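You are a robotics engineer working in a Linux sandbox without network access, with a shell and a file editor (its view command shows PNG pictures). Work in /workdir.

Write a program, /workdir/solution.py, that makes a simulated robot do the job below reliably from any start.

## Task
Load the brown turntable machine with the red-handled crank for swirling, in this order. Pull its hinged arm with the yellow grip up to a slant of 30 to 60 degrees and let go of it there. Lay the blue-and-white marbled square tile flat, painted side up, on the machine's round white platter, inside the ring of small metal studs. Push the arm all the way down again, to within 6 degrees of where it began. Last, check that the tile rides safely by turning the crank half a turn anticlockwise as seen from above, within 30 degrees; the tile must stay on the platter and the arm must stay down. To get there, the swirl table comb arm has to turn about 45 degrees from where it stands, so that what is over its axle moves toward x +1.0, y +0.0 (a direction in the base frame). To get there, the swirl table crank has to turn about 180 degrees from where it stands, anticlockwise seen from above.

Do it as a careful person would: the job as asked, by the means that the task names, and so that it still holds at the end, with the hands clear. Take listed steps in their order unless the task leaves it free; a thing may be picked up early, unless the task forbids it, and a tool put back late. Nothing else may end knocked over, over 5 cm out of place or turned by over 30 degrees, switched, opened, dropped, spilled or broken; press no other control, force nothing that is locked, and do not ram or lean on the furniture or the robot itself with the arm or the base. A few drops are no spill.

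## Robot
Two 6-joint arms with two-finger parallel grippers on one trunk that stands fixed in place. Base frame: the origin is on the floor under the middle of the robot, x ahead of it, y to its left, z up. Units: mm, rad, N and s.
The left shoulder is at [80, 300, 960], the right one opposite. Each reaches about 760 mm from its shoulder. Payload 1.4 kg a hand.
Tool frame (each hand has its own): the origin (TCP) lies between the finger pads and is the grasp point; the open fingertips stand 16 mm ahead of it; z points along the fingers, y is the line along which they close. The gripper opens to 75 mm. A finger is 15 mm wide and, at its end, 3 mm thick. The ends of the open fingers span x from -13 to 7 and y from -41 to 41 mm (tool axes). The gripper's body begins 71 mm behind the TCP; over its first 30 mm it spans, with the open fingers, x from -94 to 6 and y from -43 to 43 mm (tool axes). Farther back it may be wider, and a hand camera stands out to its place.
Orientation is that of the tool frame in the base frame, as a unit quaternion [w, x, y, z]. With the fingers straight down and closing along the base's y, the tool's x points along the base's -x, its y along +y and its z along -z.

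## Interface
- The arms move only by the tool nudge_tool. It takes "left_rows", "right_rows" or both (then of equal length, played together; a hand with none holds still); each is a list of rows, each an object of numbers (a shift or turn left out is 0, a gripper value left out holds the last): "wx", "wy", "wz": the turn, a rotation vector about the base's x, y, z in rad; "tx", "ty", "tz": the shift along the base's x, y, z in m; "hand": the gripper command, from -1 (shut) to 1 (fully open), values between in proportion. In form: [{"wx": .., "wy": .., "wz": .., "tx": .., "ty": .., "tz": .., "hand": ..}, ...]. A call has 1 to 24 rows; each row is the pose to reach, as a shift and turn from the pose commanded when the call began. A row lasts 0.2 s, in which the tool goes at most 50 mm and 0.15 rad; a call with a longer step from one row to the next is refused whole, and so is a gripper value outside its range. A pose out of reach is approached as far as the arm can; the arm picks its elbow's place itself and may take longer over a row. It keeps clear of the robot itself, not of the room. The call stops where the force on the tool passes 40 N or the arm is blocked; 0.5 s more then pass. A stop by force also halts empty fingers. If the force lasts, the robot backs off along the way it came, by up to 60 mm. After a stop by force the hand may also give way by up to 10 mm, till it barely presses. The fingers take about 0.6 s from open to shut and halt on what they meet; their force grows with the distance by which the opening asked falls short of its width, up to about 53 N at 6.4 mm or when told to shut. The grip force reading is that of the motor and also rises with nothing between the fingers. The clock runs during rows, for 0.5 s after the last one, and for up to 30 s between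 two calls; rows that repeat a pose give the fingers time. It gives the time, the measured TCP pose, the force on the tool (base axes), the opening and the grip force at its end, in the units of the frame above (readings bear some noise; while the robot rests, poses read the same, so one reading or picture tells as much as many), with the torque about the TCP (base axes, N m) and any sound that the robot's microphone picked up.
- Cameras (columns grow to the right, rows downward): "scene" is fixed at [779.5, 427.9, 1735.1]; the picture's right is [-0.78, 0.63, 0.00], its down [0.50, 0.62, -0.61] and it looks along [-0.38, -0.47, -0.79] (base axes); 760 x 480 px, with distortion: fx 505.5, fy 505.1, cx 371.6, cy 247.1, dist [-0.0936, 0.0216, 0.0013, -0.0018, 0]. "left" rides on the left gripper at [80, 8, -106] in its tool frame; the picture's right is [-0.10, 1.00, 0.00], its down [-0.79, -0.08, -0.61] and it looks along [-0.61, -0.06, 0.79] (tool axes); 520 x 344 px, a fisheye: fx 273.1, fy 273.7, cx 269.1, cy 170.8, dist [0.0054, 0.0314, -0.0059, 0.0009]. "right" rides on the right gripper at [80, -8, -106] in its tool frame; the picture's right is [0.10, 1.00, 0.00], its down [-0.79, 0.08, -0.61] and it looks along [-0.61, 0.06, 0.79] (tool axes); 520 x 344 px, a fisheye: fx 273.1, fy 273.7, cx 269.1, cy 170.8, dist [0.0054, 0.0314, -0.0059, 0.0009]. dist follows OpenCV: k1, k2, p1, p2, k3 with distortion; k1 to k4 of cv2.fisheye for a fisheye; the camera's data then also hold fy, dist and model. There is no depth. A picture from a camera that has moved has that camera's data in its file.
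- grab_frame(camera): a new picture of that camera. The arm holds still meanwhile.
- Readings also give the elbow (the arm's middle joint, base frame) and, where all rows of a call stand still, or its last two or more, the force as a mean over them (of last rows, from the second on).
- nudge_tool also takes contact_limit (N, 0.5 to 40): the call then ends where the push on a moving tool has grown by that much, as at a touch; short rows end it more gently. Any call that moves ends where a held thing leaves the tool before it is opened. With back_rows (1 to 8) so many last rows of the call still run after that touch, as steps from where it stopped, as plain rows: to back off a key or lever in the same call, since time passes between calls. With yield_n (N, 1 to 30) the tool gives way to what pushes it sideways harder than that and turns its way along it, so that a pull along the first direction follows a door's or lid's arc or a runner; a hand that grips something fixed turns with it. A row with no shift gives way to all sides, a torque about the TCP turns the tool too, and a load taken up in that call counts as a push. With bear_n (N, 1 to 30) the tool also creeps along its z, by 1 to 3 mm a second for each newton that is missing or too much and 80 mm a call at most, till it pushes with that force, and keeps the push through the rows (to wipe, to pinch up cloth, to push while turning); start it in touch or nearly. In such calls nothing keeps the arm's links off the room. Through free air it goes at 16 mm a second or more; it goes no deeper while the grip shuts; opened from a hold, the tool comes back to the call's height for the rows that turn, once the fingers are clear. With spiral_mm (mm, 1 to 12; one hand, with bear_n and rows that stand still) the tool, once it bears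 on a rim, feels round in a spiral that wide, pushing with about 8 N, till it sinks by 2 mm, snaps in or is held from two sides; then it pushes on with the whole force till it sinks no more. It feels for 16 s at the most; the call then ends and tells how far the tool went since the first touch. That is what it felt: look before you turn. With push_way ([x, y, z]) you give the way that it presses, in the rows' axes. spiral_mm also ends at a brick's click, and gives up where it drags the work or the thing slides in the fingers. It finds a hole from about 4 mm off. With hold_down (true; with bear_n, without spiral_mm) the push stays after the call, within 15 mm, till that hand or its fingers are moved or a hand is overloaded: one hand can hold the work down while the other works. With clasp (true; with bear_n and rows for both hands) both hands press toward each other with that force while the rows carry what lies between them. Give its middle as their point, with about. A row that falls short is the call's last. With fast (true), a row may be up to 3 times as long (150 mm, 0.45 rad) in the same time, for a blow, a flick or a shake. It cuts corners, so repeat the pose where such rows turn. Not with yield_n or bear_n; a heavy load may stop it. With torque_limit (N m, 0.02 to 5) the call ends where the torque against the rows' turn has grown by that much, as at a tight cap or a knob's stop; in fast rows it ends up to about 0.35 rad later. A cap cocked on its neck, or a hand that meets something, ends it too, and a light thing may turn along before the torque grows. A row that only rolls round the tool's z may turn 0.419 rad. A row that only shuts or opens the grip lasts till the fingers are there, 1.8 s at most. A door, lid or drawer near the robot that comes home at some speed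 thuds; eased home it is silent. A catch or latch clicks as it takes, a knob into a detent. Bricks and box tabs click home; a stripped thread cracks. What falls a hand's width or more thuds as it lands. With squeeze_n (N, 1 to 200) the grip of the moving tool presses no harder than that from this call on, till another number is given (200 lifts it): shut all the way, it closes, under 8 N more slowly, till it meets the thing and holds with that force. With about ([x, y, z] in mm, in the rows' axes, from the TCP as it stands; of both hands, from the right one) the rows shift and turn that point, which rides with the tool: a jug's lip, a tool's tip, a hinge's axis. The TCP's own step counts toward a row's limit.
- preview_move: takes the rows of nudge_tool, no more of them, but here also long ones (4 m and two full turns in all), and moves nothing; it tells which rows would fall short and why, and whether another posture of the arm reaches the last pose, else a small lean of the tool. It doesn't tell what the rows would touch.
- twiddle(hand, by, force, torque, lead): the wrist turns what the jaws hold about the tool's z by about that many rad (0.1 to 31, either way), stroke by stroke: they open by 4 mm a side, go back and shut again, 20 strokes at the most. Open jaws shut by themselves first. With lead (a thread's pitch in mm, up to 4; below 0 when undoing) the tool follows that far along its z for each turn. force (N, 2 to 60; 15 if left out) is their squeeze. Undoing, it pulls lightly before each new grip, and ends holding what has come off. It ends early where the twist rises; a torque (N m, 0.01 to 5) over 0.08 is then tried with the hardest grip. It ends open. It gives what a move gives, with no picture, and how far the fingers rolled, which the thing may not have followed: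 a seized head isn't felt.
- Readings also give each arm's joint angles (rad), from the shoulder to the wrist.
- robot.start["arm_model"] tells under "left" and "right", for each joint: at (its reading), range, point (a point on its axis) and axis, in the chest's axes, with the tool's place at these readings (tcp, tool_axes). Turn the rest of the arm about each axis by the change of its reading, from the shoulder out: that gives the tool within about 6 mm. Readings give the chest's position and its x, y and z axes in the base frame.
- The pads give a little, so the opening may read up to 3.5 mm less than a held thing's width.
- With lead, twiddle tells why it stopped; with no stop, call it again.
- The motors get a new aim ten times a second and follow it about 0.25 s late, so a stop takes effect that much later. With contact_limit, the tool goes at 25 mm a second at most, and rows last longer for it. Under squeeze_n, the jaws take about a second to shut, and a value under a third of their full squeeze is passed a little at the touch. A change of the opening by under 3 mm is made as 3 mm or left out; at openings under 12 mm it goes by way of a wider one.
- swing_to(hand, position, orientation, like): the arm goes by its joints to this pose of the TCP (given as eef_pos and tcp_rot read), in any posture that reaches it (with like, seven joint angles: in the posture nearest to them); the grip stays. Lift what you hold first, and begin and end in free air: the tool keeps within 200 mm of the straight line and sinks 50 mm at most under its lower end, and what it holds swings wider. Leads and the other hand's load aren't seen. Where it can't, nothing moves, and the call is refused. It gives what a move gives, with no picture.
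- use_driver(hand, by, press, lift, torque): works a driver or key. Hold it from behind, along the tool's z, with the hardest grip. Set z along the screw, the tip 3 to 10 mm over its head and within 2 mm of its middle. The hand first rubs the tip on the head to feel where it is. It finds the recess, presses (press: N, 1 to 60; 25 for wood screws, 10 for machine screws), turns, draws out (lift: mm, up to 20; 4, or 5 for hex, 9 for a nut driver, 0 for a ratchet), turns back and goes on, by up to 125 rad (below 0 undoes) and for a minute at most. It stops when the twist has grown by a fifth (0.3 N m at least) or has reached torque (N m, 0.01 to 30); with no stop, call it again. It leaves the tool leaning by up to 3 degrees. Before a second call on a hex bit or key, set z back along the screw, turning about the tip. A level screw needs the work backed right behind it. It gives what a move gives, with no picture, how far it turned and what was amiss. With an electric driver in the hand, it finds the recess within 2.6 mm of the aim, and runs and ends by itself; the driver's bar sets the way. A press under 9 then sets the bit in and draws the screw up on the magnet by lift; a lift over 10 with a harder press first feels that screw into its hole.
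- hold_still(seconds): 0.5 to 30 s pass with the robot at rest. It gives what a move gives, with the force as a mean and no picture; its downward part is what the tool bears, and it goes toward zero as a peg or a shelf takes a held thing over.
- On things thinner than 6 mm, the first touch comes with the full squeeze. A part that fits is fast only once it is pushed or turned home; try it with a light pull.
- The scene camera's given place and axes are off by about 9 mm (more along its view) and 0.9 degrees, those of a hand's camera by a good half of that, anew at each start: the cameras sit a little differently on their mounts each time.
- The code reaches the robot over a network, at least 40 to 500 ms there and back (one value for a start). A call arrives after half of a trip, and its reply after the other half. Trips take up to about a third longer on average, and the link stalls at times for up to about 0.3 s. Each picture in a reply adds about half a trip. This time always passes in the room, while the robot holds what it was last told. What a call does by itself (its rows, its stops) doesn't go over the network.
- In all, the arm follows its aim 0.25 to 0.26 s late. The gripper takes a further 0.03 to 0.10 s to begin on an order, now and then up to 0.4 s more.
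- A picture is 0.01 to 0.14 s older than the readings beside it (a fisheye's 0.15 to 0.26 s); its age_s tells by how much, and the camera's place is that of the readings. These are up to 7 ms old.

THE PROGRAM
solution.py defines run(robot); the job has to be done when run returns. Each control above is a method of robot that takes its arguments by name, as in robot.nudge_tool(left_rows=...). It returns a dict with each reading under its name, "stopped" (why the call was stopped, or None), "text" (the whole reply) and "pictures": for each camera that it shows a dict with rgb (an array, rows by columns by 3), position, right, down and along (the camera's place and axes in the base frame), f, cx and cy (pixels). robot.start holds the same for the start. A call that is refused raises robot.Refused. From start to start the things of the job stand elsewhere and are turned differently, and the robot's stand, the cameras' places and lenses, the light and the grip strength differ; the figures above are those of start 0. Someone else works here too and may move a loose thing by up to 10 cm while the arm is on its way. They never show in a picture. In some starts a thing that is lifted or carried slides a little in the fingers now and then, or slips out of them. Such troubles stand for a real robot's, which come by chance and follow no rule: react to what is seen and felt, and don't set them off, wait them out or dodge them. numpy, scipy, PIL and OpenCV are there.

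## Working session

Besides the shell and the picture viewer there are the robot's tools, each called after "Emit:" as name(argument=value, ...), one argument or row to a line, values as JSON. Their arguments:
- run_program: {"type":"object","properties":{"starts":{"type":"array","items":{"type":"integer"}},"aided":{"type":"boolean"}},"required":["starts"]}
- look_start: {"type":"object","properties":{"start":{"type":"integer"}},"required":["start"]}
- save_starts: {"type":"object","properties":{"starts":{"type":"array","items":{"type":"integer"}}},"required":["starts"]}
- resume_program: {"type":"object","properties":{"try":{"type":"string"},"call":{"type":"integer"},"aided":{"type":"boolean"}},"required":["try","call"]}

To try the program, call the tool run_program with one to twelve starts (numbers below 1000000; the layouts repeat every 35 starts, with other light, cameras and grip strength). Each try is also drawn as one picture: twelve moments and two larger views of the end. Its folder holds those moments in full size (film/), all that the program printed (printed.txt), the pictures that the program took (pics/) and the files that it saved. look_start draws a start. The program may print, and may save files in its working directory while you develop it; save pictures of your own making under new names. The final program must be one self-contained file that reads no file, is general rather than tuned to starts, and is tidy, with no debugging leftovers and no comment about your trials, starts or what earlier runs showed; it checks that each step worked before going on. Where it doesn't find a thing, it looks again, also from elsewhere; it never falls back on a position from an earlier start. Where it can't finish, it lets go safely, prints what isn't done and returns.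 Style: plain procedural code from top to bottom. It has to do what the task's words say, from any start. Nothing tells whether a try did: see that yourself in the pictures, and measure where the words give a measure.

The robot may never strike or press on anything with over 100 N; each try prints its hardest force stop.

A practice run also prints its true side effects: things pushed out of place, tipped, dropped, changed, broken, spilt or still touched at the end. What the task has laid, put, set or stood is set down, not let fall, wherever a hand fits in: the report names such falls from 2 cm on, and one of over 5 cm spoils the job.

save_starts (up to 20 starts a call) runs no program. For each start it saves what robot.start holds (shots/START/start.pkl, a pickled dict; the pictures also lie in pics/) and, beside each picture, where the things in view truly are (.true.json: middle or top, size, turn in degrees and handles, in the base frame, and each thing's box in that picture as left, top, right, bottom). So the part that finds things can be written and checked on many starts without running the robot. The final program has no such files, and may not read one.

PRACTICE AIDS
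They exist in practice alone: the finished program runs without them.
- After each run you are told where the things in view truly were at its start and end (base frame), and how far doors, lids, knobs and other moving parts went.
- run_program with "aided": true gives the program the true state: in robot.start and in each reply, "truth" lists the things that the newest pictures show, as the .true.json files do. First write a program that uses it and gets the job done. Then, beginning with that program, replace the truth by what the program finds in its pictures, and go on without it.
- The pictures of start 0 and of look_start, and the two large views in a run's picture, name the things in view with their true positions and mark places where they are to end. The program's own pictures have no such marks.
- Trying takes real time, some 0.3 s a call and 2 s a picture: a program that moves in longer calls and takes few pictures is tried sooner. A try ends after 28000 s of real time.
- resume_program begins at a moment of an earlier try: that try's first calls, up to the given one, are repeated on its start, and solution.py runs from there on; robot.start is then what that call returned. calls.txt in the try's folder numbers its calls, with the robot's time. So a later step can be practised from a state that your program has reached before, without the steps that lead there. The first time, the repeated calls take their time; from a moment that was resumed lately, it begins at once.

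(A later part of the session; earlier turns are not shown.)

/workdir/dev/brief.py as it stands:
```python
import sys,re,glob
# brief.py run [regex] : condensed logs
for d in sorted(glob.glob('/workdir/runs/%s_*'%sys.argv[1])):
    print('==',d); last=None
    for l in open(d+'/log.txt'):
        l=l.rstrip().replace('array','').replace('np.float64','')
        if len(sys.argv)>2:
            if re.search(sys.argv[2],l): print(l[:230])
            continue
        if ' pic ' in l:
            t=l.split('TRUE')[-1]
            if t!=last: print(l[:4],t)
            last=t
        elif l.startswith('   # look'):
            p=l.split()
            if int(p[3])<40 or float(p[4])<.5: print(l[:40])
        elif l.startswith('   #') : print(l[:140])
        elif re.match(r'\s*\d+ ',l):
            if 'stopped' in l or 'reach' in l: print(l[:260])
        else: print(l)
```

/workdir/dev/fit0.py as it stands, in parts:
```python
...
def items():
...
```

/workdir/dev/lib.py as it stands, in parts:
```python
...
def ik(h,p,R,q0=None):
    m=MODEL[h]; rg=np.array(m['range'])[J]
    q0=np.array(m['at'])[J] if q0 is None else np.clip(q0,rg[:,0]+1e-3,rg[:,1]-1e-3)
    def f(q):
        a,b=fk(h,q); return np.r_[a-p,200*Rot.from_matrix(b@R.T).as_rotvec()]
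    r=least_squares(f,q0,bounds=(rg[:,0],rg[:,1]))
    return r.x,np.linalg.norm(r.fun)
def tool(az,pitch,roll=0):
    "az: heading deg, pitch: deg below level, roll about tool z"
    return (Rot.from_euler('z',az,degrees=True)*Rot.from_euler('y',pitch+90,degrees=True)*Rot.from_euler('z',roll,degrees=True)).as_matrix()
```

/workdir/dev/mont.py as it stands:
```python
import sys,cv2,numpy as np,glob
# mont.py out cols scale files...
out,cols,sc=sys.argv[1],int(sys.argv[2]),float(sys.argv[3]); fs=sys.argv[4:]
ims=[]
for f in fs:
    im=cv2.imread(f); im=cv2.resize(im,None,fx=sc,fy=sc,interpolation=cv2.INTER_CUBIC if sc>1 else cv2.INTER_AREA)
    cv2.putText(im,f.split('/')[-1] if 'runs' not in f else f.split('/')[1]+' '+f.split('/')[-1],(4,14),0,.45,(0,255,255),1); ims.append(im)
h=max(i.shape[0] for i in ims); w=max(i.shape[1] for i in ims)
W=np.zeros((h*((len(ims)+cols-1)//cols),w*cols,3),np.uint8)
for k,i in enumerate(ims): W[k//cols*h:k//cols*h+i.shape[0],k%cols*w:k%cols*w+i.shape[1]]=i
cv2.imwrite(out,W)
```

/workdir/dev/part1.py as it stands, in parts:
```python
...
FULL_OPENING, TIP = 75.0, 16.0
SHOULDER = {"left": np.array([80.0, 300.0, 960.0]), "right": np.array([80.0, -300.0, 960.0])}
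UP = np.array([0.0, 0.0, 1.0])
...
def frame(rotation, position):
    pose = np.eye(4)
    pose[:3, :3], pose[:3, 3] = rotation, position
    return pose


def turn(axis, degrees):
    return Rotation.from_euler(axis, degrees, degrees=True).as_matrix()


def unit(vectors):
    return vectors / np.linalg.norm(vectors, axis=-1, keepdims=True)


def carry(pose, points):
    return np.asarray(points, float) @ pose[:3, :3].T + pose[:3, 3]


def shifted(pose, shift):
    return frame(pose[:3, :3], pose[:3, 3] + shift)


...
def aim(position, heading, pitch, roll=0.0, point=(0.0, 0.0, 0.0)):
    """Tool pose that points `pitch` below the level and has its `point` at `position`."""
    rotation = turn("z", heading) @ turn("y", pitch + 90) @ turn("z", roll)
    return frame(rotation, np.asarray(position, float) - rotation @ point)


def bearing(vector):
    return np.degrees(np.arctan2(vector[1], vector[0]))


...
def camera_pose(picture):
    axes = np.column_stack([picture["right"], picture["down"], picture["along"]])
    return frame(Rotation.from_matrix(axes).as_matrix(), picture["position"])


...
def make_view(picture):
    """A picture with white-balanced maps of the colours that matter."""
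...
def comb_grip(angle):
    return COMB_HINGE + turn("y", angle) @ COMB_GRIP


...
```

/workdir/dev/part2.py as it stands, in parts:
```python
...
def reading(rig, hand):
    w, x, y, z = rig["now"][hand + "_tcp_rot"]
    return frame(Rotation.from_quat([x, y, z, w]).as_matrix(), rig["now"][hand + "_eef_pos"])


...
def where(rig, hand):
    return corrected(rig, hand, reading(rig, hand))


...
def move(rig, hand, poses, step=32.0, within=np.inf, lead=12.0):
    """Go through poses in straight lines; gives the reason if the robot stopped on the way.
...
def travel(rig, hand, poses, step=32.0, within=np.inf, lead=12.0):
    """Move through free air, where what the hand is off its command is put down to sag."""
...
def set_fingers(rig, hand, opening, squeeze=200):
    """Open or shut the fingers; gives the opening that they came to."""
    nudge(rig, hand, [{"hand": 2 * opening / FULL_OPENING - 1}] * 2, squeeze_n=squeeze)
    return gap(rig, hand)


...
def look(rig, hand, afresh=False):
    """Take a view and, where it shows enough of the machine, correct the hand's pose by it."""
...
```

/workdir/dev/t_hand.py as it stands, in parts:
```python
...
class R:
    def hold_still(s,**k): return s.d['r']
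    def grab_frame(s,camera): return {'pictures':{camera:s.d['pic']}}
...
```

View /tmp/m1.png

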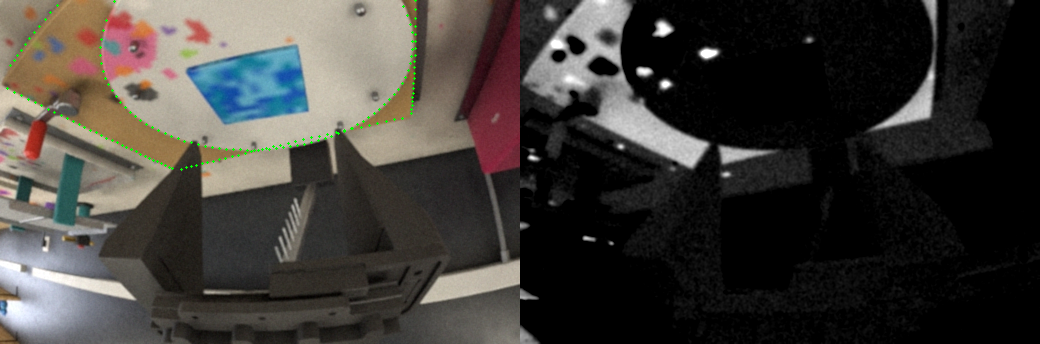

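```bash
cd /workdir && python3 dev/brief.py 008 '# look left' | sed 's/mount.*//; s/.*rot//; s/pos//; s/  */ /g; s/\[ /[/g; s/ \]/]/g' | tr '\n' ' ' | sed 's/==/\n/g; s/.workdir.runs.008_//g'; echo; cd dev; python3 - <<'E'
from lib import *
for p,R in [((521,95,1010.6),tool(-18,65.4)),((460,170,1042),tool(-18,63.4)),((440,255,990),tool(2,81.5))]:
    q,e=ik('left',np.array(p,float),R); print(np.degrees(q),e)
E
grep -n -B3 'close_in None' /workdir/runs/008_start1/log.txt | cut -c1-140; ls /workdir/runs/008_start1/pics/*left.png | xargs -n1 basename | tr '\n' ' '
```

```text
 start1  [1.5 2.3 0.7] [-19.6 1.3 -2.4]   [1.5 2.4 0.8] [-18.9 0.8 -3.]   [0.7 2.5 1.] [-19.7 -1.2 1.2]   [0.7 2.5 1.2] [-19.4 -0. 1.2]   [0.9 2.1 0.4] [-16.8 6.7 -4.3]   [1.9 2.2 0.8] [-16.1 4.8 -3.7]   [1.5 2.4 0.8] [-18.9 1. -3.5]   [1.4 2.4 0.8] [-19. 1.2 -3.1]  
 start10  [-2.5 2.7 3.3] [5.1 -5.2 -7.3]   [-2.5 2.7 3.2] [4.6 -5.2 -7.4]   [-2.4 1.8 4.5] [4.6 -6.9 -5.2]   [-2.2 1.7 4.9] [5. -4.9 -5.4]   [-3. 2.5 2.5] [2.9 -4.2 -11.1]   [-2.3 2.6 3.4] [7.2 -1.9 -9.6]   [-2.4 2.7 3.4] [4.6 -5. -7.8]   [-2.5 2.8 3.2] [4.6 -4.9 -6.6]  
 start15  [2. -0.1 -0.8] [-7.7 11.9 -1.7]   [2. -0.4 -0.9] [-8.5 9. -2.5]   [1.6 -0.1 -1.3] [-9. 8.1 -2.1]   [1.5 0. -1.1] [-8.8 9.6 -2.6]   [1.5 0.4 -0.8] [-9.5 10.9 -2.2]   [2.1 -0.5 -0.8] [-5.8 10.3 -3.2]   [2.1 -0.3 -1.] [-8.2 8.8 -2.9]   [2.1 -0.4 -0.9] [-8.3 8.8 -2.7]  
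 start17  [0.4 -3.2 -2.] [-7.2 18.5 0.5]   [0.2 -3.6 -2.3] [-6.9 17. -2.9]   [0.3 -3.5 -2.2] [-5.3 18. -6.2]   [0.2 -3.5 -1.9] [-4.8 20.3 -7.2]   [-0.4 -3.4 -1.9] [-7.6 17. 1.2]   [-0.4 -3.4 -1.9] [-7.6 17. 1.2]  
 start3  [2. -3.1 0.2] [-16.1 15.3 12.]   [2. -3.3 -0.2] [-16.1 12.5 10.9]   [2.7 -3. -0.7] [-15.4 14.4 8.7]   [2.6 -2.8 -0.5] [-15.1 16.3 9.1]   [1.3 -2.8 -0.1] [-18.1 15.2 16.4]   [1.8 -3.4 -0.1] [-15.9 10.5 10.]   [2. -3.3 -0.2] [-15.5 12.8 10.4]   [1.7 -3.4 -0.3] [-16.4 11. 10.4]   [2.3 -3. -0.1] [-15.6 14.3 10.1]   [2. -3.3 -0.2] [-15.8 12.6 10.4]  
 start4  [0.4 0.9 -2.] [-24.7 9. 20.4]   [0.4 0.8 -2.] [-24.6 8.3 18.7]   [-0.7 0.8 -1.7] [-24.7 6.4 21.5]   [-0.8 0.9 -1.3] [-24.1 8.2 21.]   [0.3 1.5 -2.3] [-22.7 10.1 17.5]   [0.6 1. -2.] [-22.3 11.3 17.9]   [0.5 0.8 -2.] [-24.7 8.1 18.8]   [0.5 0.8 -2.] [-25. 8.2 19.3]  
 start5  [2. 4. -1.4] [-0.4 11.1 -11.9]   [2.4 3.7 -1.6] [-0.4 8.5 -14.8]   [0.4 3.9 -1.6] [-1.2 4.6 -8.9]   [0.3 4.2 -1.3] [-1.3 6.1 -9.]   [1.5 5.2 -2.1] [2.3 11.8 -18.6]   [3.2 3.7 -1.7] [2.4 14.1 -15.8]   [2.3 3.8 -1.6] [-0.2 8.7 -15.2]   [2.3 3.9 -1.7] [-0. 9.2 -13.9]   [2.3 3.8 -1.6] [0.2 8.9 -14.5]  
 start7  [-1.4 -1.7 -0.4] [-8.2 6.7 11.7]   [-1.3 -1.8 -0.7] [-8.3 3.2 10.6]   [-1.3 -2.2 -0.1] [-6.7 4. 7.9]   [-1.3 -2.3 0.2] [-6.2 5.7 7.4]   [-1.8 -1.6 -0.9] [-8.7 4.4 10.6]   [-1.5 -1.5 -0.4] [-7.8 4. 8.9]   [-1.3 -1.7 -0.5] [-8.3 2.8 10.7]   [-1.3 -1.7 -0.6] [-8.3 3.2 11.1]  
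 start8  [-0.1 1.3 1.3] [-6.7 4.3 -15.2]   [-0.1 1.3 1.2] [-6.1 4.1 -15.4]   [-0.5 1. 1.9] [-6.7 2.6 -12.5]   [-0.5 1. 2.2] [-6.4 4.4 -12.7]   [-0.5 1.3 0.7] [-5.8 6.6 -17.1]   [0.1 1.2 1.4] [-4.2 8. -18.3]   [-0. 1.3 1.3] [-6.2 4.2 -16.2]   [-0.1 1.2 1.3] [-6.3 4.2 -15.4]  
 start9  [-1.3 -0.8 1.1] [11.8 8. 15.8]   [-1.3 -0.9 1.2] [11.4 7.1 14.9]   [-1.2 -1.4 1.9] [12.4 7.1 15.3]   [-1.2 -1.4 2.2] [13. 9. 14.1]   [-2. -0.8 0.8] [9.2 9.9 13.]   [-1.2 -0.8 1.4] [14.1 9.4 14.1]   [-1.3 -0.9 1.3] [11.7 7. 14.3]   [-1.3 -1. 1.3] [11.2 6.9 14.9]  
[24.35 49.57 26.75 79.22 92.64  5.78] 1.7734832427233192e-13
[18.01 19.81 68.27 65.32 90.01  0.01] 1.8392420699566825e-13
[ 6.35 27.39 67.29 76.9  91.23  8.26] 3.185445546871304e-12
81-   # comb (45.0, array([-0. , -0.1,  0.1]))
82- 85 119.2 l travel/swing_comb/set_co n 9 lead[ 3.5 -3.8  3.3] -> [ 10.6  14.9 207.9] F[-3.4  2.7 -0.4] gap 74.7 0N  
83- 87 pic left TRUE tile (array([6., 0., 3.]), 170.0, 0) comb 44.8 crank -0.6
84:   # close_in None
000_left.png 003_left.png 007_left.png 010_left.png 014_left.png 027_left.png 032_left.png 044_left.png 051_left.png 056_left.png 064_left.png 068_left.png 074_left.png 079_left.png 084_left.png 088_left.png 091_left.png 099_left.png 102_left.png 106_left.png 119_left.png 
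```

```bash
cd /workdir/dev && cat > probe.py <<'E'

np.set_printoptions(precision=1, suppress=True, linewidth=200)
def note(rig, *a): print(*a)
def run(robot):
    rig = {"robot": robot, "now": robot.start, "machine": frame(np.eye(3), [605.4, 67.7, 912.6])}
    rig["now"] = robot.hold_still(seconds=0.5)
    pic = robot.grab_frame(camera="left")["pictures"]["left"]
    given = np.linalg.inv(reading(rig, "left")) @ camera_pose(pic)
    rig["left"] = {"given mount": given, "mount": frame(given[:3, :3], [76.6, 9.2, -107.2]), "shots": [0] * 6, "located": True, "command": reading(rig, "left"),
                   "error": frame(Rotation.from_rotvec(np.radians([-0.4, -3.4, -1.9])).as_matrix(), [-7.6, 17, 1.2])}
    e = rig["left"]["error"].copy()
    for pose in [None, None, aim((-90, 40, 115), -20, 62), aim((-90, 40, 100), -20, 62), aim((-150, 120, 130), -20, 60), aim((-90, 40, 100), -20, 62)]:
        rig["left"]["error"] = e.copy()
        if pose is not None: travel(rig, "left", [pose])
        look(rig, "left", True); print(np.degrees(rig["now"]["left_joint angles"]), rig["now"]["left_force"])
E
cat part1.py part2.py probe.py > ../solution.py; sed -n 78,86p ../runs/008_start17/calls.txt
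```

```text
78 92.9 s grab_frame
79 94.3 s nudge_tool
80 95.3 s nudge_tool
81 99.4 s nudge_tool
82 101.2 s nudge_tool
83 102.2 s hold_still
84 102.3 s grab_frame
85 102.5 s grab_frame
```

Emit:
resume_program(
  try="008_start17",
  call=82,
)

```text
start 17: the program ran to its end; ended at 114 s after 18 calls; force stops 0; side effects: none; picture: runs/009_start17/film.png
truly, at the start (base frame, mm): swirl table comb arm middle [666.0, 50.0, 982.0], turned to -0.0 degrees (shut 0.0, open 95.0); ceramic tile middle [427.0, 270.0, 887.0], turned -88.0 degrees; swirl table platter top top [610.0, 50.0, 925.0], turned -90.0 degrees; swirl table crank middle [510.0, -181.0, 935.0], turned to 0.0 degrees (shut 0.0, open 360.0); spin art machine power switch middle [408.0, 430.0, 943.0], turned to -0.0 degrees (shut 0.0, open 50.0); spin art machine speed dial middle [409.0, 550.0, 948.0], turned to 0.0 degrees (shut 0.0, open 120.0); tilt table deck middle [618.0, -500.0, 1008.0], turned to 0.0 degrees (shut 0.0, open 28.0); swirl table platter middle [610.0, 50.0, 919.0], turned to 0.0 degrees (shut 0.0, open 360.0)
truly, at the end (base frame, mm): swirl table comb arm middle [701.0, 50.0, 1062.0], turned to 41.7 degrees (shut 0.0, open 95.0); ceramic tile middle [609.0, 44.0, 928.0], turned -101.0 degrees; swirl table platter top top [610.0, 50.0, 925.0], turned -90.0 degrees; swirl table crank middle [510.0, -181.0, 935.0], turned to -0.0 degrees (shut 0.0, open 360.0); swirl table platter middle [610.0, 50.0, 919.0], turned to -0.0 degrees (shut 0.0, open 360.0); tilt table deck middle [618.0, -500.0, 1008.0], turned to 0.0 degrees (shut 0.0, open 28.0)
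truly, parts that move: swirl table comb arm turns from 0 (shut) to 95 (open) degrees: -0 at the start, -0 to 41.9 on the way, 41.7 at the end; swirl table crank turns from 0 (shut) to 360 (open) degrees: 0 at the start, 0 to 0 on the way, -0 at the end; spin art machine power switch turns from 0 (shut) to 50 (open) degrees: -0 at the start, -0 to -0 on the way, -0 at the end; spin art machine speed dial turns from 0 (shut) to 120 (open) degrees: 0 at the start, 0 to 0 on the way, 0 at the end; tilt table deck turns from 0 (shut) to 28 (open) degrees: 0 at the start, 0 to 0 on the way, 0 at the end; swirl table platter turns from 0 (shut) to 360 (open) degrees: 0 at the start, 0 to 0 on the way, -0 at the end; spin art machine platter turns from 0 (shut) to 360 (open) degrees: 0 at the start, 0 to 0 on the way, 0 at the end; spin art machine lid turns from 0 (shut) to 100 (open) degrees: -0 at the start, -0 to -0 on the way, -0 at the end
look left 101 0.73 rot [-0.2 -3.3 -1.2] pos [-10.3  16.1  -7. ] mount [  76.6    9.2 -107.2]
[24.  52.2  0.  21.9 82.1 92.   5.6] [5.4, -2.9, 2.2]
look left 102 0.73 rot [-0.2 -3.2 -1.2] pos [-10.4  16.   -6.7] mount [  76.6    9.2 -107.2]
[24.  52.2  0.  21.9 82.1 92.   5.6] [4.7, -2.6, 1.9]
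look left 103 0.73 rot [-0.2 -3.2 -1.3] pos [-9.4 16.  -6.3] mount [  76.6    9.2 -107.2]
[24.1 53.2  0.  18.7 83.7 92.   5.6] [2.6, -1.1, 1.1]
look left 98 0.7 rot [-0.2 -3.3 -1.3] pos [-10.2  16.   -6.9] mount [  76.6    9.2 -107.2]
[24.5 54.2  0.  18.9 82.9 92.   5.6] [4.6, -2.3, 1.5]
look left 96 0.64 rot [ 1.7  0.9 -1.1] pos [-23.7  19.2 -27.3] mount [  76.6    9.2 -107.2]
[17.7 19.2  0.  69.3 64.4 89.  -0.3] [-7.6, 2.8, -5.2]
look left 114 0.8 rot [-2.7 -8.2 -1.4] pos [ 2.3 11.2 23.8] mount [  76.6    9.2 -107.2]
[24.4 54.1  0.  19.3 83.3 91.2  5.8] [5.2, -2.0, 1.3]
```

```bash
cd /workdir/runs/009_start17/pics; ls; F=$(ls *_left.png | tail -7); python3 /workdir/dev/mont.py /tmp/m1.png 3 0.9 $(echo $F | cut -d' ' -f2,4,5,6,7) ../../008_start17/pics/101_left.png; for f in $(ls *_left.json | tail -7) ../../008_start17/pics/101_left.json; do python3 -c "
import json;j=json.load(open('$f'));print(j['position'],j['along'],j.get('age_s'))"; done
```

```text
102_left.json
102_left.png
104_left.json
104_left.png
106_left.json
106_left.png
110_left.json
110_left.png
113_left.json
113_left.png
117_left.json
117_left.png
120_left.json
120_left.png
[413.8, 140.4, 1074.1] [0.8167, -0.3325, -0.4716] 0.167
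[413.9, 140.5, 1073.1] [0.8139, -0.3319, -0.4768] 0.186
[413.9, 140.5, 1073.1] [0.8138, -0.332, -0.4769] 0.172
[413.2, 140.4, 1077.0] [0.8182, -0.3344, -0.4677] 0.189
[415.7, 135.7, 1069.5] [0.813, -0.3396, -0.473] 0.183
[349.2, 216.0, 1099.1] [0.8363, -0.3455, -0.4256] 0.165
[414.3, 135.7, 1069.1] [0.8045, -0.3431, -0.4848] 0.16
[413.8, 140.1, 1074.0] [0.8166, -0.333, -0.4716] 0.167
```

View /tmp/m1.png

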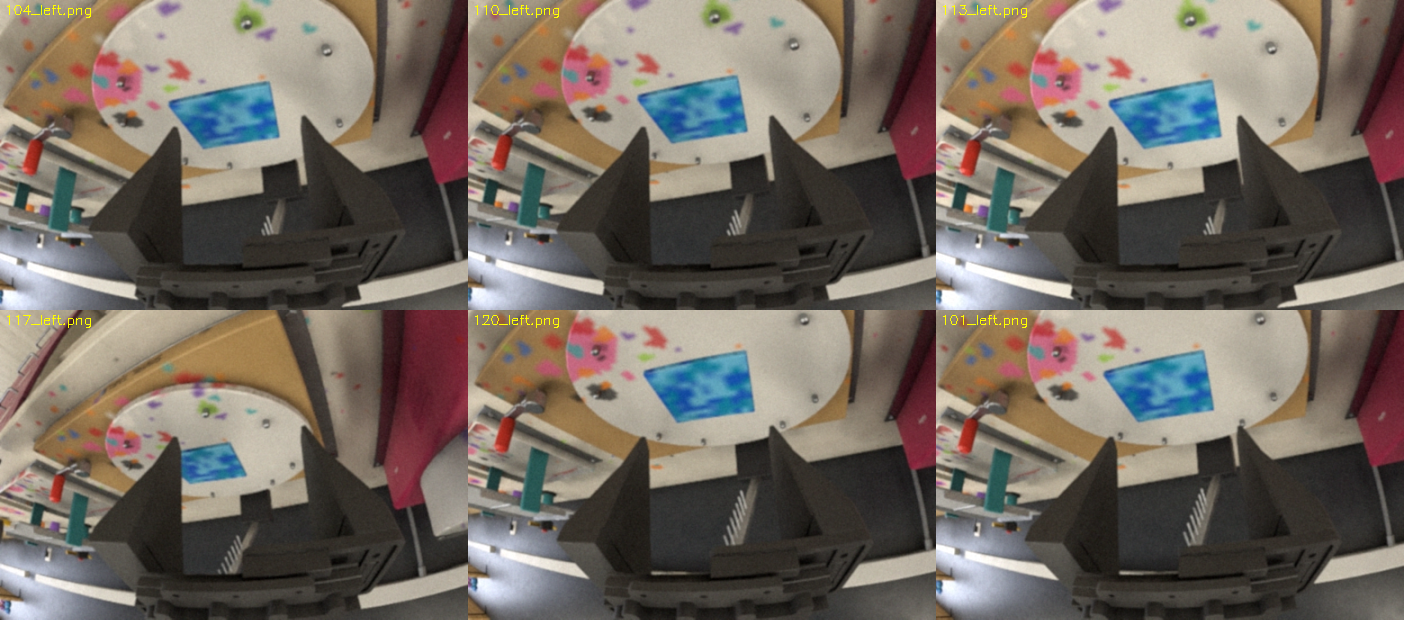

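```bash
cd /workdir/dev && python3 - <<'E'
s=open('probe.py').read()
a=s.index('    e = rig["left"]["error"].copy()')
s=s[:a].replace('    rig["now"] = robot.hold_still(seconds=0.5)\n','')+'''    def series(n):
        out = []
        for i in range(n):
            r = robot.grab_frame(camera="left"); p = r["pictures"]["left"]; v = make_view(p)
            ys, xs = np.nonzero(v["red"][80:, :130]); out.append("%.1f|%.1f" % (ys.mean() + 80, p["position"][2]))
            if i == 0: print(r["text"], r["taken"])
        print(" ".join(out), r["taken"])
    series(9)
    for pose, step in [(aim((-150, 120, 130), -20, 60), 32), (aim((-90, 40, 100), -20, 62), 32), (aim((-150, 120, 130), -20, 60), 12)]:
        travel(rig, "left", [pose], step); print("clock", rig["now"]["clock"]); series(9)
'''
open('probe.py','w').write(s)
E
cat part1.py part2.py probe.py > ../solution.py
```

```text
(no output)
```

Emit:
resume_program(
  try="008_start17",
  call=82,
)

```text
start 17: the program ran to its end; ended at 110 s after 40 calls; force stops 0; side effects: none; picture: runs/010_start17/film.png
truly, at the start (base frame, mm): swirl table comb arm middle [666.0, 50.0, 982.0], turned to -0.0 degrees (shut 0.0, open 95.0); ceramic tile middle [427.0, 270.0, 887.0], turned -88.0 degrees; swirl table platter top top [610.0, 50.0, 925.0], turned -90.0 degrees; swirl table crank middle [510.0, -181.0, 935.0], turned to 0.0 degrees (shut 0.0, open 360.0); spin art machine power switch middle [408.0, 430.0, 943.0], turned to -0.0 degrees (shut 0.0, open 50.0); spin art machine speed dial middle [409.0, 550.0, 948.0], turned to 0.0 degrees (shut 0.0, open 120.0); tilt table deck middle [618.0, -500.0, 1008.0], turned to 0.0 degrees (shut 0.0, open 28.0); swirl table platter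 middle [610.0, 50.0, 919.0], turned to 0.0 degrees (shut 0.0, open 360.0)
truly, at the end (base frame, mm): swirl table comb arm middle [701.0, 50.0, 1062.0], turned to 41.7 degrees (shut 0.0, open 95.0); ceramic tile middle [609.0, 44.0, 928.0], turned -101.0 degrees; swirl table platter top top [610.0, 50.0, 925.0], turned -90.0 degrees; swirl table crank middle [510.0, -181.0, 935.0], turned to -0.0 degrees (shut 0.0, open 360.0); swirl table platter middle [610.0, 50.0, 919.0], turned to -0.0 degrees (shut 0.0, open 360.0); tilt table deck middle [618.0, -500.0, 1008.0], turned to 0.0 degrees (shut 0.0, open 28.0); spin art machine lid middle [644.0, 549.0, 1076.0], turned to -0.0 degrees (shut 0.0, open 100.0); spin art machine platter middle [650.0, 550.0, 1033.0], turned to 0.0 degrees (shut 0.0, open 360.0)
truly, parts that move: swirl table comb arm turns from 0 (shut) to 95 (open) degrees: -0 at the start, -0 to 41.7 on the way, 41.7 at the end; swirl table crank turns from 0 (shut) to 360 (open) degrees: 0 at the start, 0 to 0 on the way, -0 at the end; spin art machine power switch turns from 0 (shut) to 50 (open) degrees: -0 at the start, -0 to -0 on the way, -0 at the end; spin art machine speed dial turns from 0 (shut) to 120 (open) degrees: 0 at the start, 0 to 0 on the way, 0 at the end; tilt table deck turns from 0 (shut) to 28 (open) degrees: 0 at the start, 0 to 0 on the way, 0 at the end; swirl table platter turns from 0 (shut) to 360 (open) degrees: 0 at the start, 0 to 0 on the way, -0 at the end; spin art machine platter turns from 0 (shut) to 360 (open) degrees: 0 at the start, 0 to 0 on the way, 0 at the end; spin art machine lid turns from 0 (shut) to 100 (open) degrees: -0 at the start, -0 to -0 on the way, -0 at the end
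taken 
147.9|1071.2 147.9|1067.5 149.2|1064.4 151.6|1064.1 151.4|1067.6 147.4|1073.9 139.6|1074.8 132.7|1074.1 133.1|1074.0 
clock 103.6
taken 
179.5|1100.5 181.7|1098.5 185.4|1098.4 187.2|1098.9 185.5|1099.3 182.5|1099.3 177.7|1099.1 174.1|1099.1 169.7|1099.1 
clock 105.9
taken 
144.2|1071.0 143.8|1067.3 145.2|1063.5 147.7|1061.8 149.6|1062.1 148.5|1066.3 144.4|1069.1 138.0|1069.2 137.2|1072.1 
clock 109.3
taken 
174.3|1096.0 173.4|1096.3 167.8|1095.2 163.7|1096.1 161.8|1096.4 160.1|1096.4 159.6|1096.4 159.2|1096.4 160.0|1096.4
```

```bash
cd /workdir/dev && python3 - <<'E'
s=open('probe.py').read()
a=s.index('    def series')
s=s[:a]+'''    def series(n):
        out = []; first = None
        for i in range(n):
            p = robot.grab_frame(camera="left")["pictures"]["left"]
            g = cv2.cvtColor(p["rgb"], cv2.COLOR_RGB2GRAY)[:130].astype(np.float32)
            if first is None: first = g; tot = 0
            d = cv2.phaseCorrelate(first, g, cv2.createHanningWindow((520, 130), cv2.CV_32F))[0][1]; first = g; tot += d
            out.append("%.0f|%.0f" % (tot, p["position"][2] - 1000)); time.sleep(0.2)
        print(" ".join(out))
    import time
    for pose, step in [(aim((-150, 120, 130), -20, 60), 32), (aim((-175, 205, 70), 0, 78), 32), (aim((-150, 120, 130), -20, 60), 32), (aim((-90, 40, 100), -20, 62), 32)]:
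        travel(rig, "left", [pose], step); print("clock", rig["now"]["clock"], end=": "); series(12)
'''
open('probe.py','w').write(s)
E
cat part1.py part2.py probe.py > ../solution.py; grep -n 'see_tile/search_t' ../runs/008_start7/log.txt | cut -c1-60; head -1 ../runs/008_start7/log.txt
```

```text
28: 27  34.4 l travel/see_tile/search_t n 5 lead[-1.3  1.8 -
42: 43  53.1 l travel/see_tile/search_t n 2 lead[-2.8 -2.3 -
76: 82 101.8 l travel/see_tile/search_t n 6 lead[ 2.9 -2.8 -
   # machine [605.5 103.4 928. ]
```

Emit:
resume_program(
  try="008_start17",
  call=82,
)

```text
start 17: the program ran to its end; ended at 121 s after 53 calls; force stops 0; side effects: none; picture: runs/011_start17/film.png
truly, at the start (base frame, mm): swirl table comb arm middle [666.0, 50.0, 982.0], turned to -0.0 degrees (shut 0.0, open 95.0); ceramic tile middle [427.0, 270.0, 887.0], turned -88.0 degrees; swirl table platter top top [610.0, 50.0, 925.0], turned -90.0 degrees; swirl table crank middle [510.0, -181.0, 935.0], turned to 0.0 degrees (shut 0.0, open 360.0); spin art machine power switch middle [408.0, 430.0, 943.0], turned to -0.0 degrees (shut 0.0, open 50.0); spin art machine speed dial middle [409.0, 550.0, 948.0], turned to 0.0 degrees (shut 0.0, open 120.0); tilt table deck middle [618.0, -500.0, 1008.0], turned to 0.0 degrees (shut 0.0, open 28.0); swirl table platter middle [610.0, 50.0, 919.0], turned to 0.0 degrees (shut 0.0, open 360.0)
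truly, at the end (base frame, mm): swirl table comb arm middle [701.0, 50.0, 1062.0], turned to 41.7 degrees (shut 0.0, open 95.0); ceramic tile middle [609.0, 44.0, 928.0], turned -101.0 degrees; swirl table platter top top [610.0, 50.0, 925.0], turned -90.0 degrees; swirl table crank middle [510.0, -181.0, 935.0], turned to -0.0 degrees (shut 0.0, open 360.0); swirl table platter middle [610.0, 50.0, 919.0], turned to -0.0 degrees (shut 0.0, open 360.0); tilt table deck middle [618.0, -500.0, 1008.0], turned to 0.0 degrees (shut 0.0, open 28.0)
truly, parts that move: swirl table comb arm turns from 0 (shut) to 95 (open) degrees: -0 at the start, -0 to 41.7 on the way, 41.7 at the end; swirl table crank turns from 0 (shut) to 360 (open) degrees: 0 at the start, 0 to 0 on the way, -0 at the end; spin art machine power switch turns from 0 (shut) to 50 (open) degrees: -0 at the start, -0 to -0 on the way, -0 at the end; spin art machine speed dial turns from 0 (shut) to 120 (open) degrees: 0 at the start, 0 to 0 on the way, 0 at the end; tilt table deck turns from 0 (shut) to 28 (open) degrees: 0 at the start, 0 to 0 on the way, 0 at the end; swirl table platter turns from 0 (shut) to 360 (open) degrees: 0 at the start, 0 to 0 on the way, -0 at the end; spin art machine lid turns from 0 (shut) to 100 (open) degrees: -0 at the start, -0 to -0 on the way, -0 at the end; spin art machine platter turns from 0 (shut) to 360 (open) degrees: 0 at the start, 0 to 0 on the way, 0 at the end
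clock 102.8: 1|95 2|96 -3|96 -2|96 -1|96 -1|96 -0|96 -0|96 0|96 1|97 1|97 2|97
clock 107.8: 1|78 1|78 2|78 2|78 3|78 3|78 4|78 4|78 5|78 5|78 6|78 6|78
clock 112.8: 0|97 -0|97 0|97 1|97 1|97 2|97 2|97 3|97 3|97 4|97 4|97 5|97
clock 117.6: 1|76 -4|69 -2|68 -3|70 7|68 24|68 37|68 44|68 45|68 45|68 46|68 46|68
```

```bash
cd /workdir/dev && cat > reach3.py <<'E'
from lib import *
exec(open('part1.py').read())
def comb(P,angle):
    axis=turn("y",angle)@UP; h=0.4*bearing(comb_grip(0)+P-SHOULDER['left'])
    ahead=aim(np.zeros(3),h,np.interp(angle,[0,45],[27,7]))[:3,2]; c=unit(np.cross(axis,ahead))
    return frame(np.column_stack([np.cross(c,ahead),c,ahead]),comb_grip(angle)+3*axis)
for P in [(560,150,925),(560,0,925),(610,50,925),(610,0,925)]:
    P=np.array(P,float); h=.5*bearing(P-SHOULDER['left'])
    poses=dict(look0=aim((-150,120,130),-20,60),look1=aim((-140,60,135),-5,62),look2=aim((-165,150,140),-35,58),plat=aim((-90,40,100),-20,62),plat2=aim((-115,50,110),-20,58),
      chan=aim((-175,205,70),0,78),draw=aim((-50,217,-25),0,76),drawfar=aim((50,217,-25),0,60),comb0=comb(P,0),comb45=comb(P,45),lay=aim((-22,5,88),h,40,90),
      dragfar=aim((80,-60,15),h,40,90))
    print(P[:2],' '.join('%s:%d,%d%s'%(k,*np.degrees(r[0][2:4]),'!%d'%r[1] if r[1]>1 else '') for k,p in poses.items() for r in [ik('left',p[:3,3]+P,p[:3,:3])]))
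E
python3 reach3.py; cd /workdir/runs;  python3 /workdir/dev/mont.py /tmp/m1.png 3 0.9 008_start1/pics/106_left.png 008_start1/pics/014_left.png $(ls 008_start5/pics/*left.png | sed -n '5p;20p') $(ls 008_start3/pics/*left.png | sed -n '20p') $(ls 008_start8/pics/*left.png | sed -n '20p')
```

```text
[560. 150.] look0:87,61 look1:79,65 look2:86,67 plat:74,59 plat2:85,53 chan:87,69 draw:68,57 drawfar:54,46 comb0:105,0 comb45:87,-8 lay:101,16 dragfar:72,15
[560.   0.] look0:78,61 look1:55,74 look2:84,60 plat:47,68 plat2:65,59 chan:85,69 draw:67,58 drawfar:53,46 comb0:84,6 comb45:67,-2 lay:78,24 dragfar:13,43!3
[610.  50.] look0:70,62 look1:48,74 look2:74,63 plat:33,73 plat2:58,60 chan:73,72 draw:42,69 drawfar:13,63!6 comb0:79,7 comb45:56,1 lay:73,25 dragfar:13,39!13
[610.   0.] look0:63,64 look1:27,84 look2:71,62 plat:13,81!7 plat2:46,65 chan:69,73 draw:36,72 drawfar:13,62!10 comb0:69,11 comb45:42,7 lay:61,30 dragfar:13,34!30
```

View /tmp/m1.png

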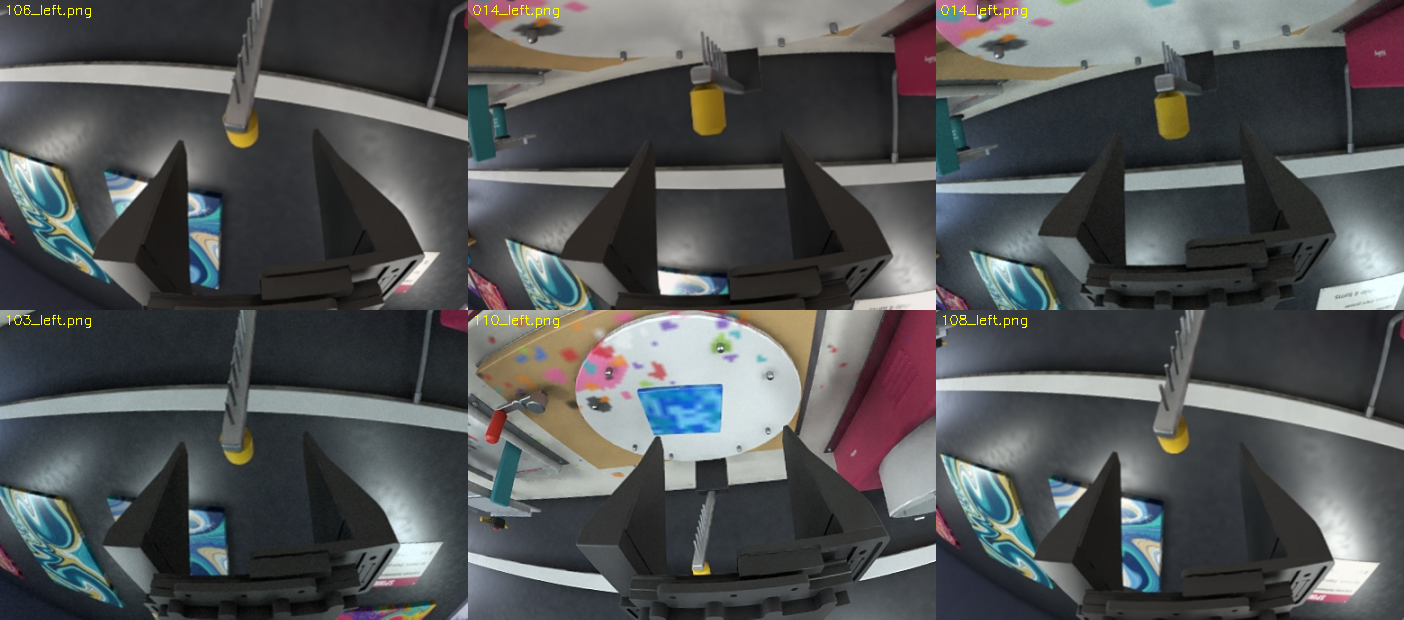

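```bash
cd /workdir/dev && grep -m1 'look left' ../runs/008_start7/log.txt; cat > probe.py <<'E'

np.set_printoptions(precision=1, suppress=True, linewidth=200)
def note(rig, *a): pass
def run(robot):
    rig = {"robot": robot, "now": robot.start, "machine": frame(np.eye(3), [605.5, 103.4, 928.])}
    rig["now"] = robot.hold_still(seconds=0.5)
    pic = robot.grab_frame(camera="left")["pictures"]["left"]
    given = np.linalg.inv(reading(rig, "left")) @ camera_pose(pic)
    rig["left"] = {"given mount": given, "mount": frame(given[:3, :3], MOUNT), "shots": [0] * 6, "located": True, "command": reading(rig, "left"),
                   "error": frame(Rotation.from_rotvec(np.radians([-1.5, -1.5, -0.4])).as_matrix(), [-7.8, 4, 8.9])}
    def tr(tag):
        t = {x["name"]: x for x in robot.grab_frame(camera="left")["truth"]}.get("ceramic tile")
        print(tag, carry(where(rig, "left"), (0, 0, 16)), rig["now"]["left_force"], t and (np.array(t["centre"]) - [610, 100, 925], t["yaw"]))
    set_fingers(rig, "left", 0)
    for pitch, roll, press, start, way in [(55, 0, 8, (-20, 10), (-35, 0)), (55, 0, 14, (-20, 10), (0, 30)), (40, 90, 10, (-10, 15), (30, -20))]:
        def tips(xy, z): return aim((*xy, z), -12, pitch, roll, (0, 0, TIP))
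        travel(rig, "left", [tips(start, 60)])
        travel(rig, "left", [tips(start, 22)], step=10, within=3)
        move(rig, "left", [tips(start, 7 - press)], step=4); tr("press")
        move(rig, "left", [tips(np.add(start, way), 7 - press)], step=4); tr("drag")
        p = where(rig, "left"); travel(rig, "left", [p, shifted(p, 50 * UP)], step=10); tr("up")
E
M=$(grep -m1 'look left' ../runs/008_start7/log.txt | sed 's/.*mount \[ *//; s/\]//; s/  */,/g'); sed -i "s/MOUNT/[$M]/" probe.py; cat part1.py part2.py probe.py > ../solution.py
```

```text
   # look left 131 0.7 rot [-1.4 -1.7 -0.4] pos [-8.2  6.7 11.7] mount [  84.4    7.5 -102.1]
```

Emit:
resume_program(
  try="008_start7",
  call=82,
  aided=true,
)

```text
start 7: the program ran to its end; ended at 137 s after 30 calls; force stops 0; side effects: none; picture: runs/012_start7/film.png
truly, at the start (base frame, mm): swirl table comb arm middle [666.0, 100.0, 982.0], turned to -0.0 degrees (shut 0.0, open 95.0); ceramic tile middle [481.0, 320.0, 887.0], turned -180.0 degrees; swirl table platter top top [610.0, 100.0, 925.0], turned -90.0 degrees; swirl table crank middle [510.0, -131.0, 935.0], turned to 0.0 degrees (shut 0.0, open 360.0); spin art machine power switch middle [408.0, 480.0, 943.0], turned to -0.0 degrees (shut 0.0, open 50.0); spin art machine speed dial middle [409.0, 600.0, 948.0], turned to 0.0 degrees (shut 0.0, open 120.0); tilt table deck middle [618.0, -450.0, 1008.0], turned to 0.0 degrees (shut 0.0, open 28.0); swirl table platter middle [610.0, 100.0, 919.0], turned to 0.0 degrees (shut 0.0, open 360.0)
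truly, at the end (base frame, mm): swirl table comb arm middle [703.0, 100.0, 1064.0], turned to 42.6 degrees (shut 0.0, open 95.0); ceramic tile middle [615.0, 107.0, 928.0], turned 170.0 degrees; swirl table platter top top [610.0, 100.0, 925.0], turned -90.0 degrees; swirl table crank middle [510.0, -131.0, 935.0], turned to -0.0 degrees (shut 0.0, open 360.0); swirl table platter middle [610.0, 100.0, 919.0], turned to -0.0 degrees (shut 0.0, open 360.0); tilt table deck middle [618.0, -450.0, 1008.0], turned to 0.0 degrees (shut 0.0, open 28.0); spin art machine power switch middle [408.0, 480.0, 943.0], turned to -0.0 degrees (shut 0.0, open 50.0)
truly, parts that move: swirl table comb arm turns from 0 (shut) to 95 (open) degrees: -0 at the start, -0 to 42.6 on the way, 42.6 at the end; swirl table crank turns from 0 (shut) to 360 (open) degrees: 0 at the start, 0 to 0 on the way, -0 at the end; spin art machine power switch turns from 0 (shut) to 50 (open) degrees: -0 at the start, -0 to -0 on the way, -0 at the end; spin art machine speed dial turns from 0 (shut) to 120 (open) degrees: 0 at the start, 0 to 0 on the way, 0 at the end; tilt table deck turns from 0 (shut) to 28 (open) degrees: 0 at the start, 0 to 0 on the way, 0 at the end; swirl table platter turns from 0 (shut) to 360 (open) degrees: 0 at the start, 0 to 0 on the way, -0 at the end; spin art machine lid turns from 0 (shut) to 100 (open) degrees: -0 at the start, -0 to -0 on the way, -0 at the end; spin art machine platter turns from 0 (shut) to 360 (open) degrees: 0 at the start, 0 to 0 on the way, 0 at the end
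press [-14.2   7.1  13.4] [4.8, -1.3, 6.0] (array([-5.,  0.,  3.]), 170.0)
drag [-32.6   6.5  12.8] [8.7, -2.1, 3.9] (array([-15.,   0.,   3.]), 170.0)
up [-31.2   5.6  63.4] [-4.8, 2.1, -2.3] (array([-15.,   0.,   3.]), 170.0)
press [-12.9   7.2  12.9] [4.5, -2.2, 7.0] (array([-10.,  -2.,   3.]), 170.0)
drag [-7.6 22.5 12.8] [6.7, -4.4, 4.2] (array([-5.,  9.,  3.]), 170.0)
up [-8.  21.1 66.9] [-11.8, 4.2, -4.7] (array([-5.,  9.,  3.]), 170.0)
press [-7.6 13.6  9.9] [0.9, 1.4, 1.9] (array([-4.,  9.,  3.]), 170.0)
drag [24.1 -2.9 10. ] [-4.7, 3.7, 1.1] (array([5., 7., 3.]), 170.0)
up [24.8 -1.8 47.9] [6.7, -3.0, -1.1] (array([5., 7., 3.]), 170.0)
```

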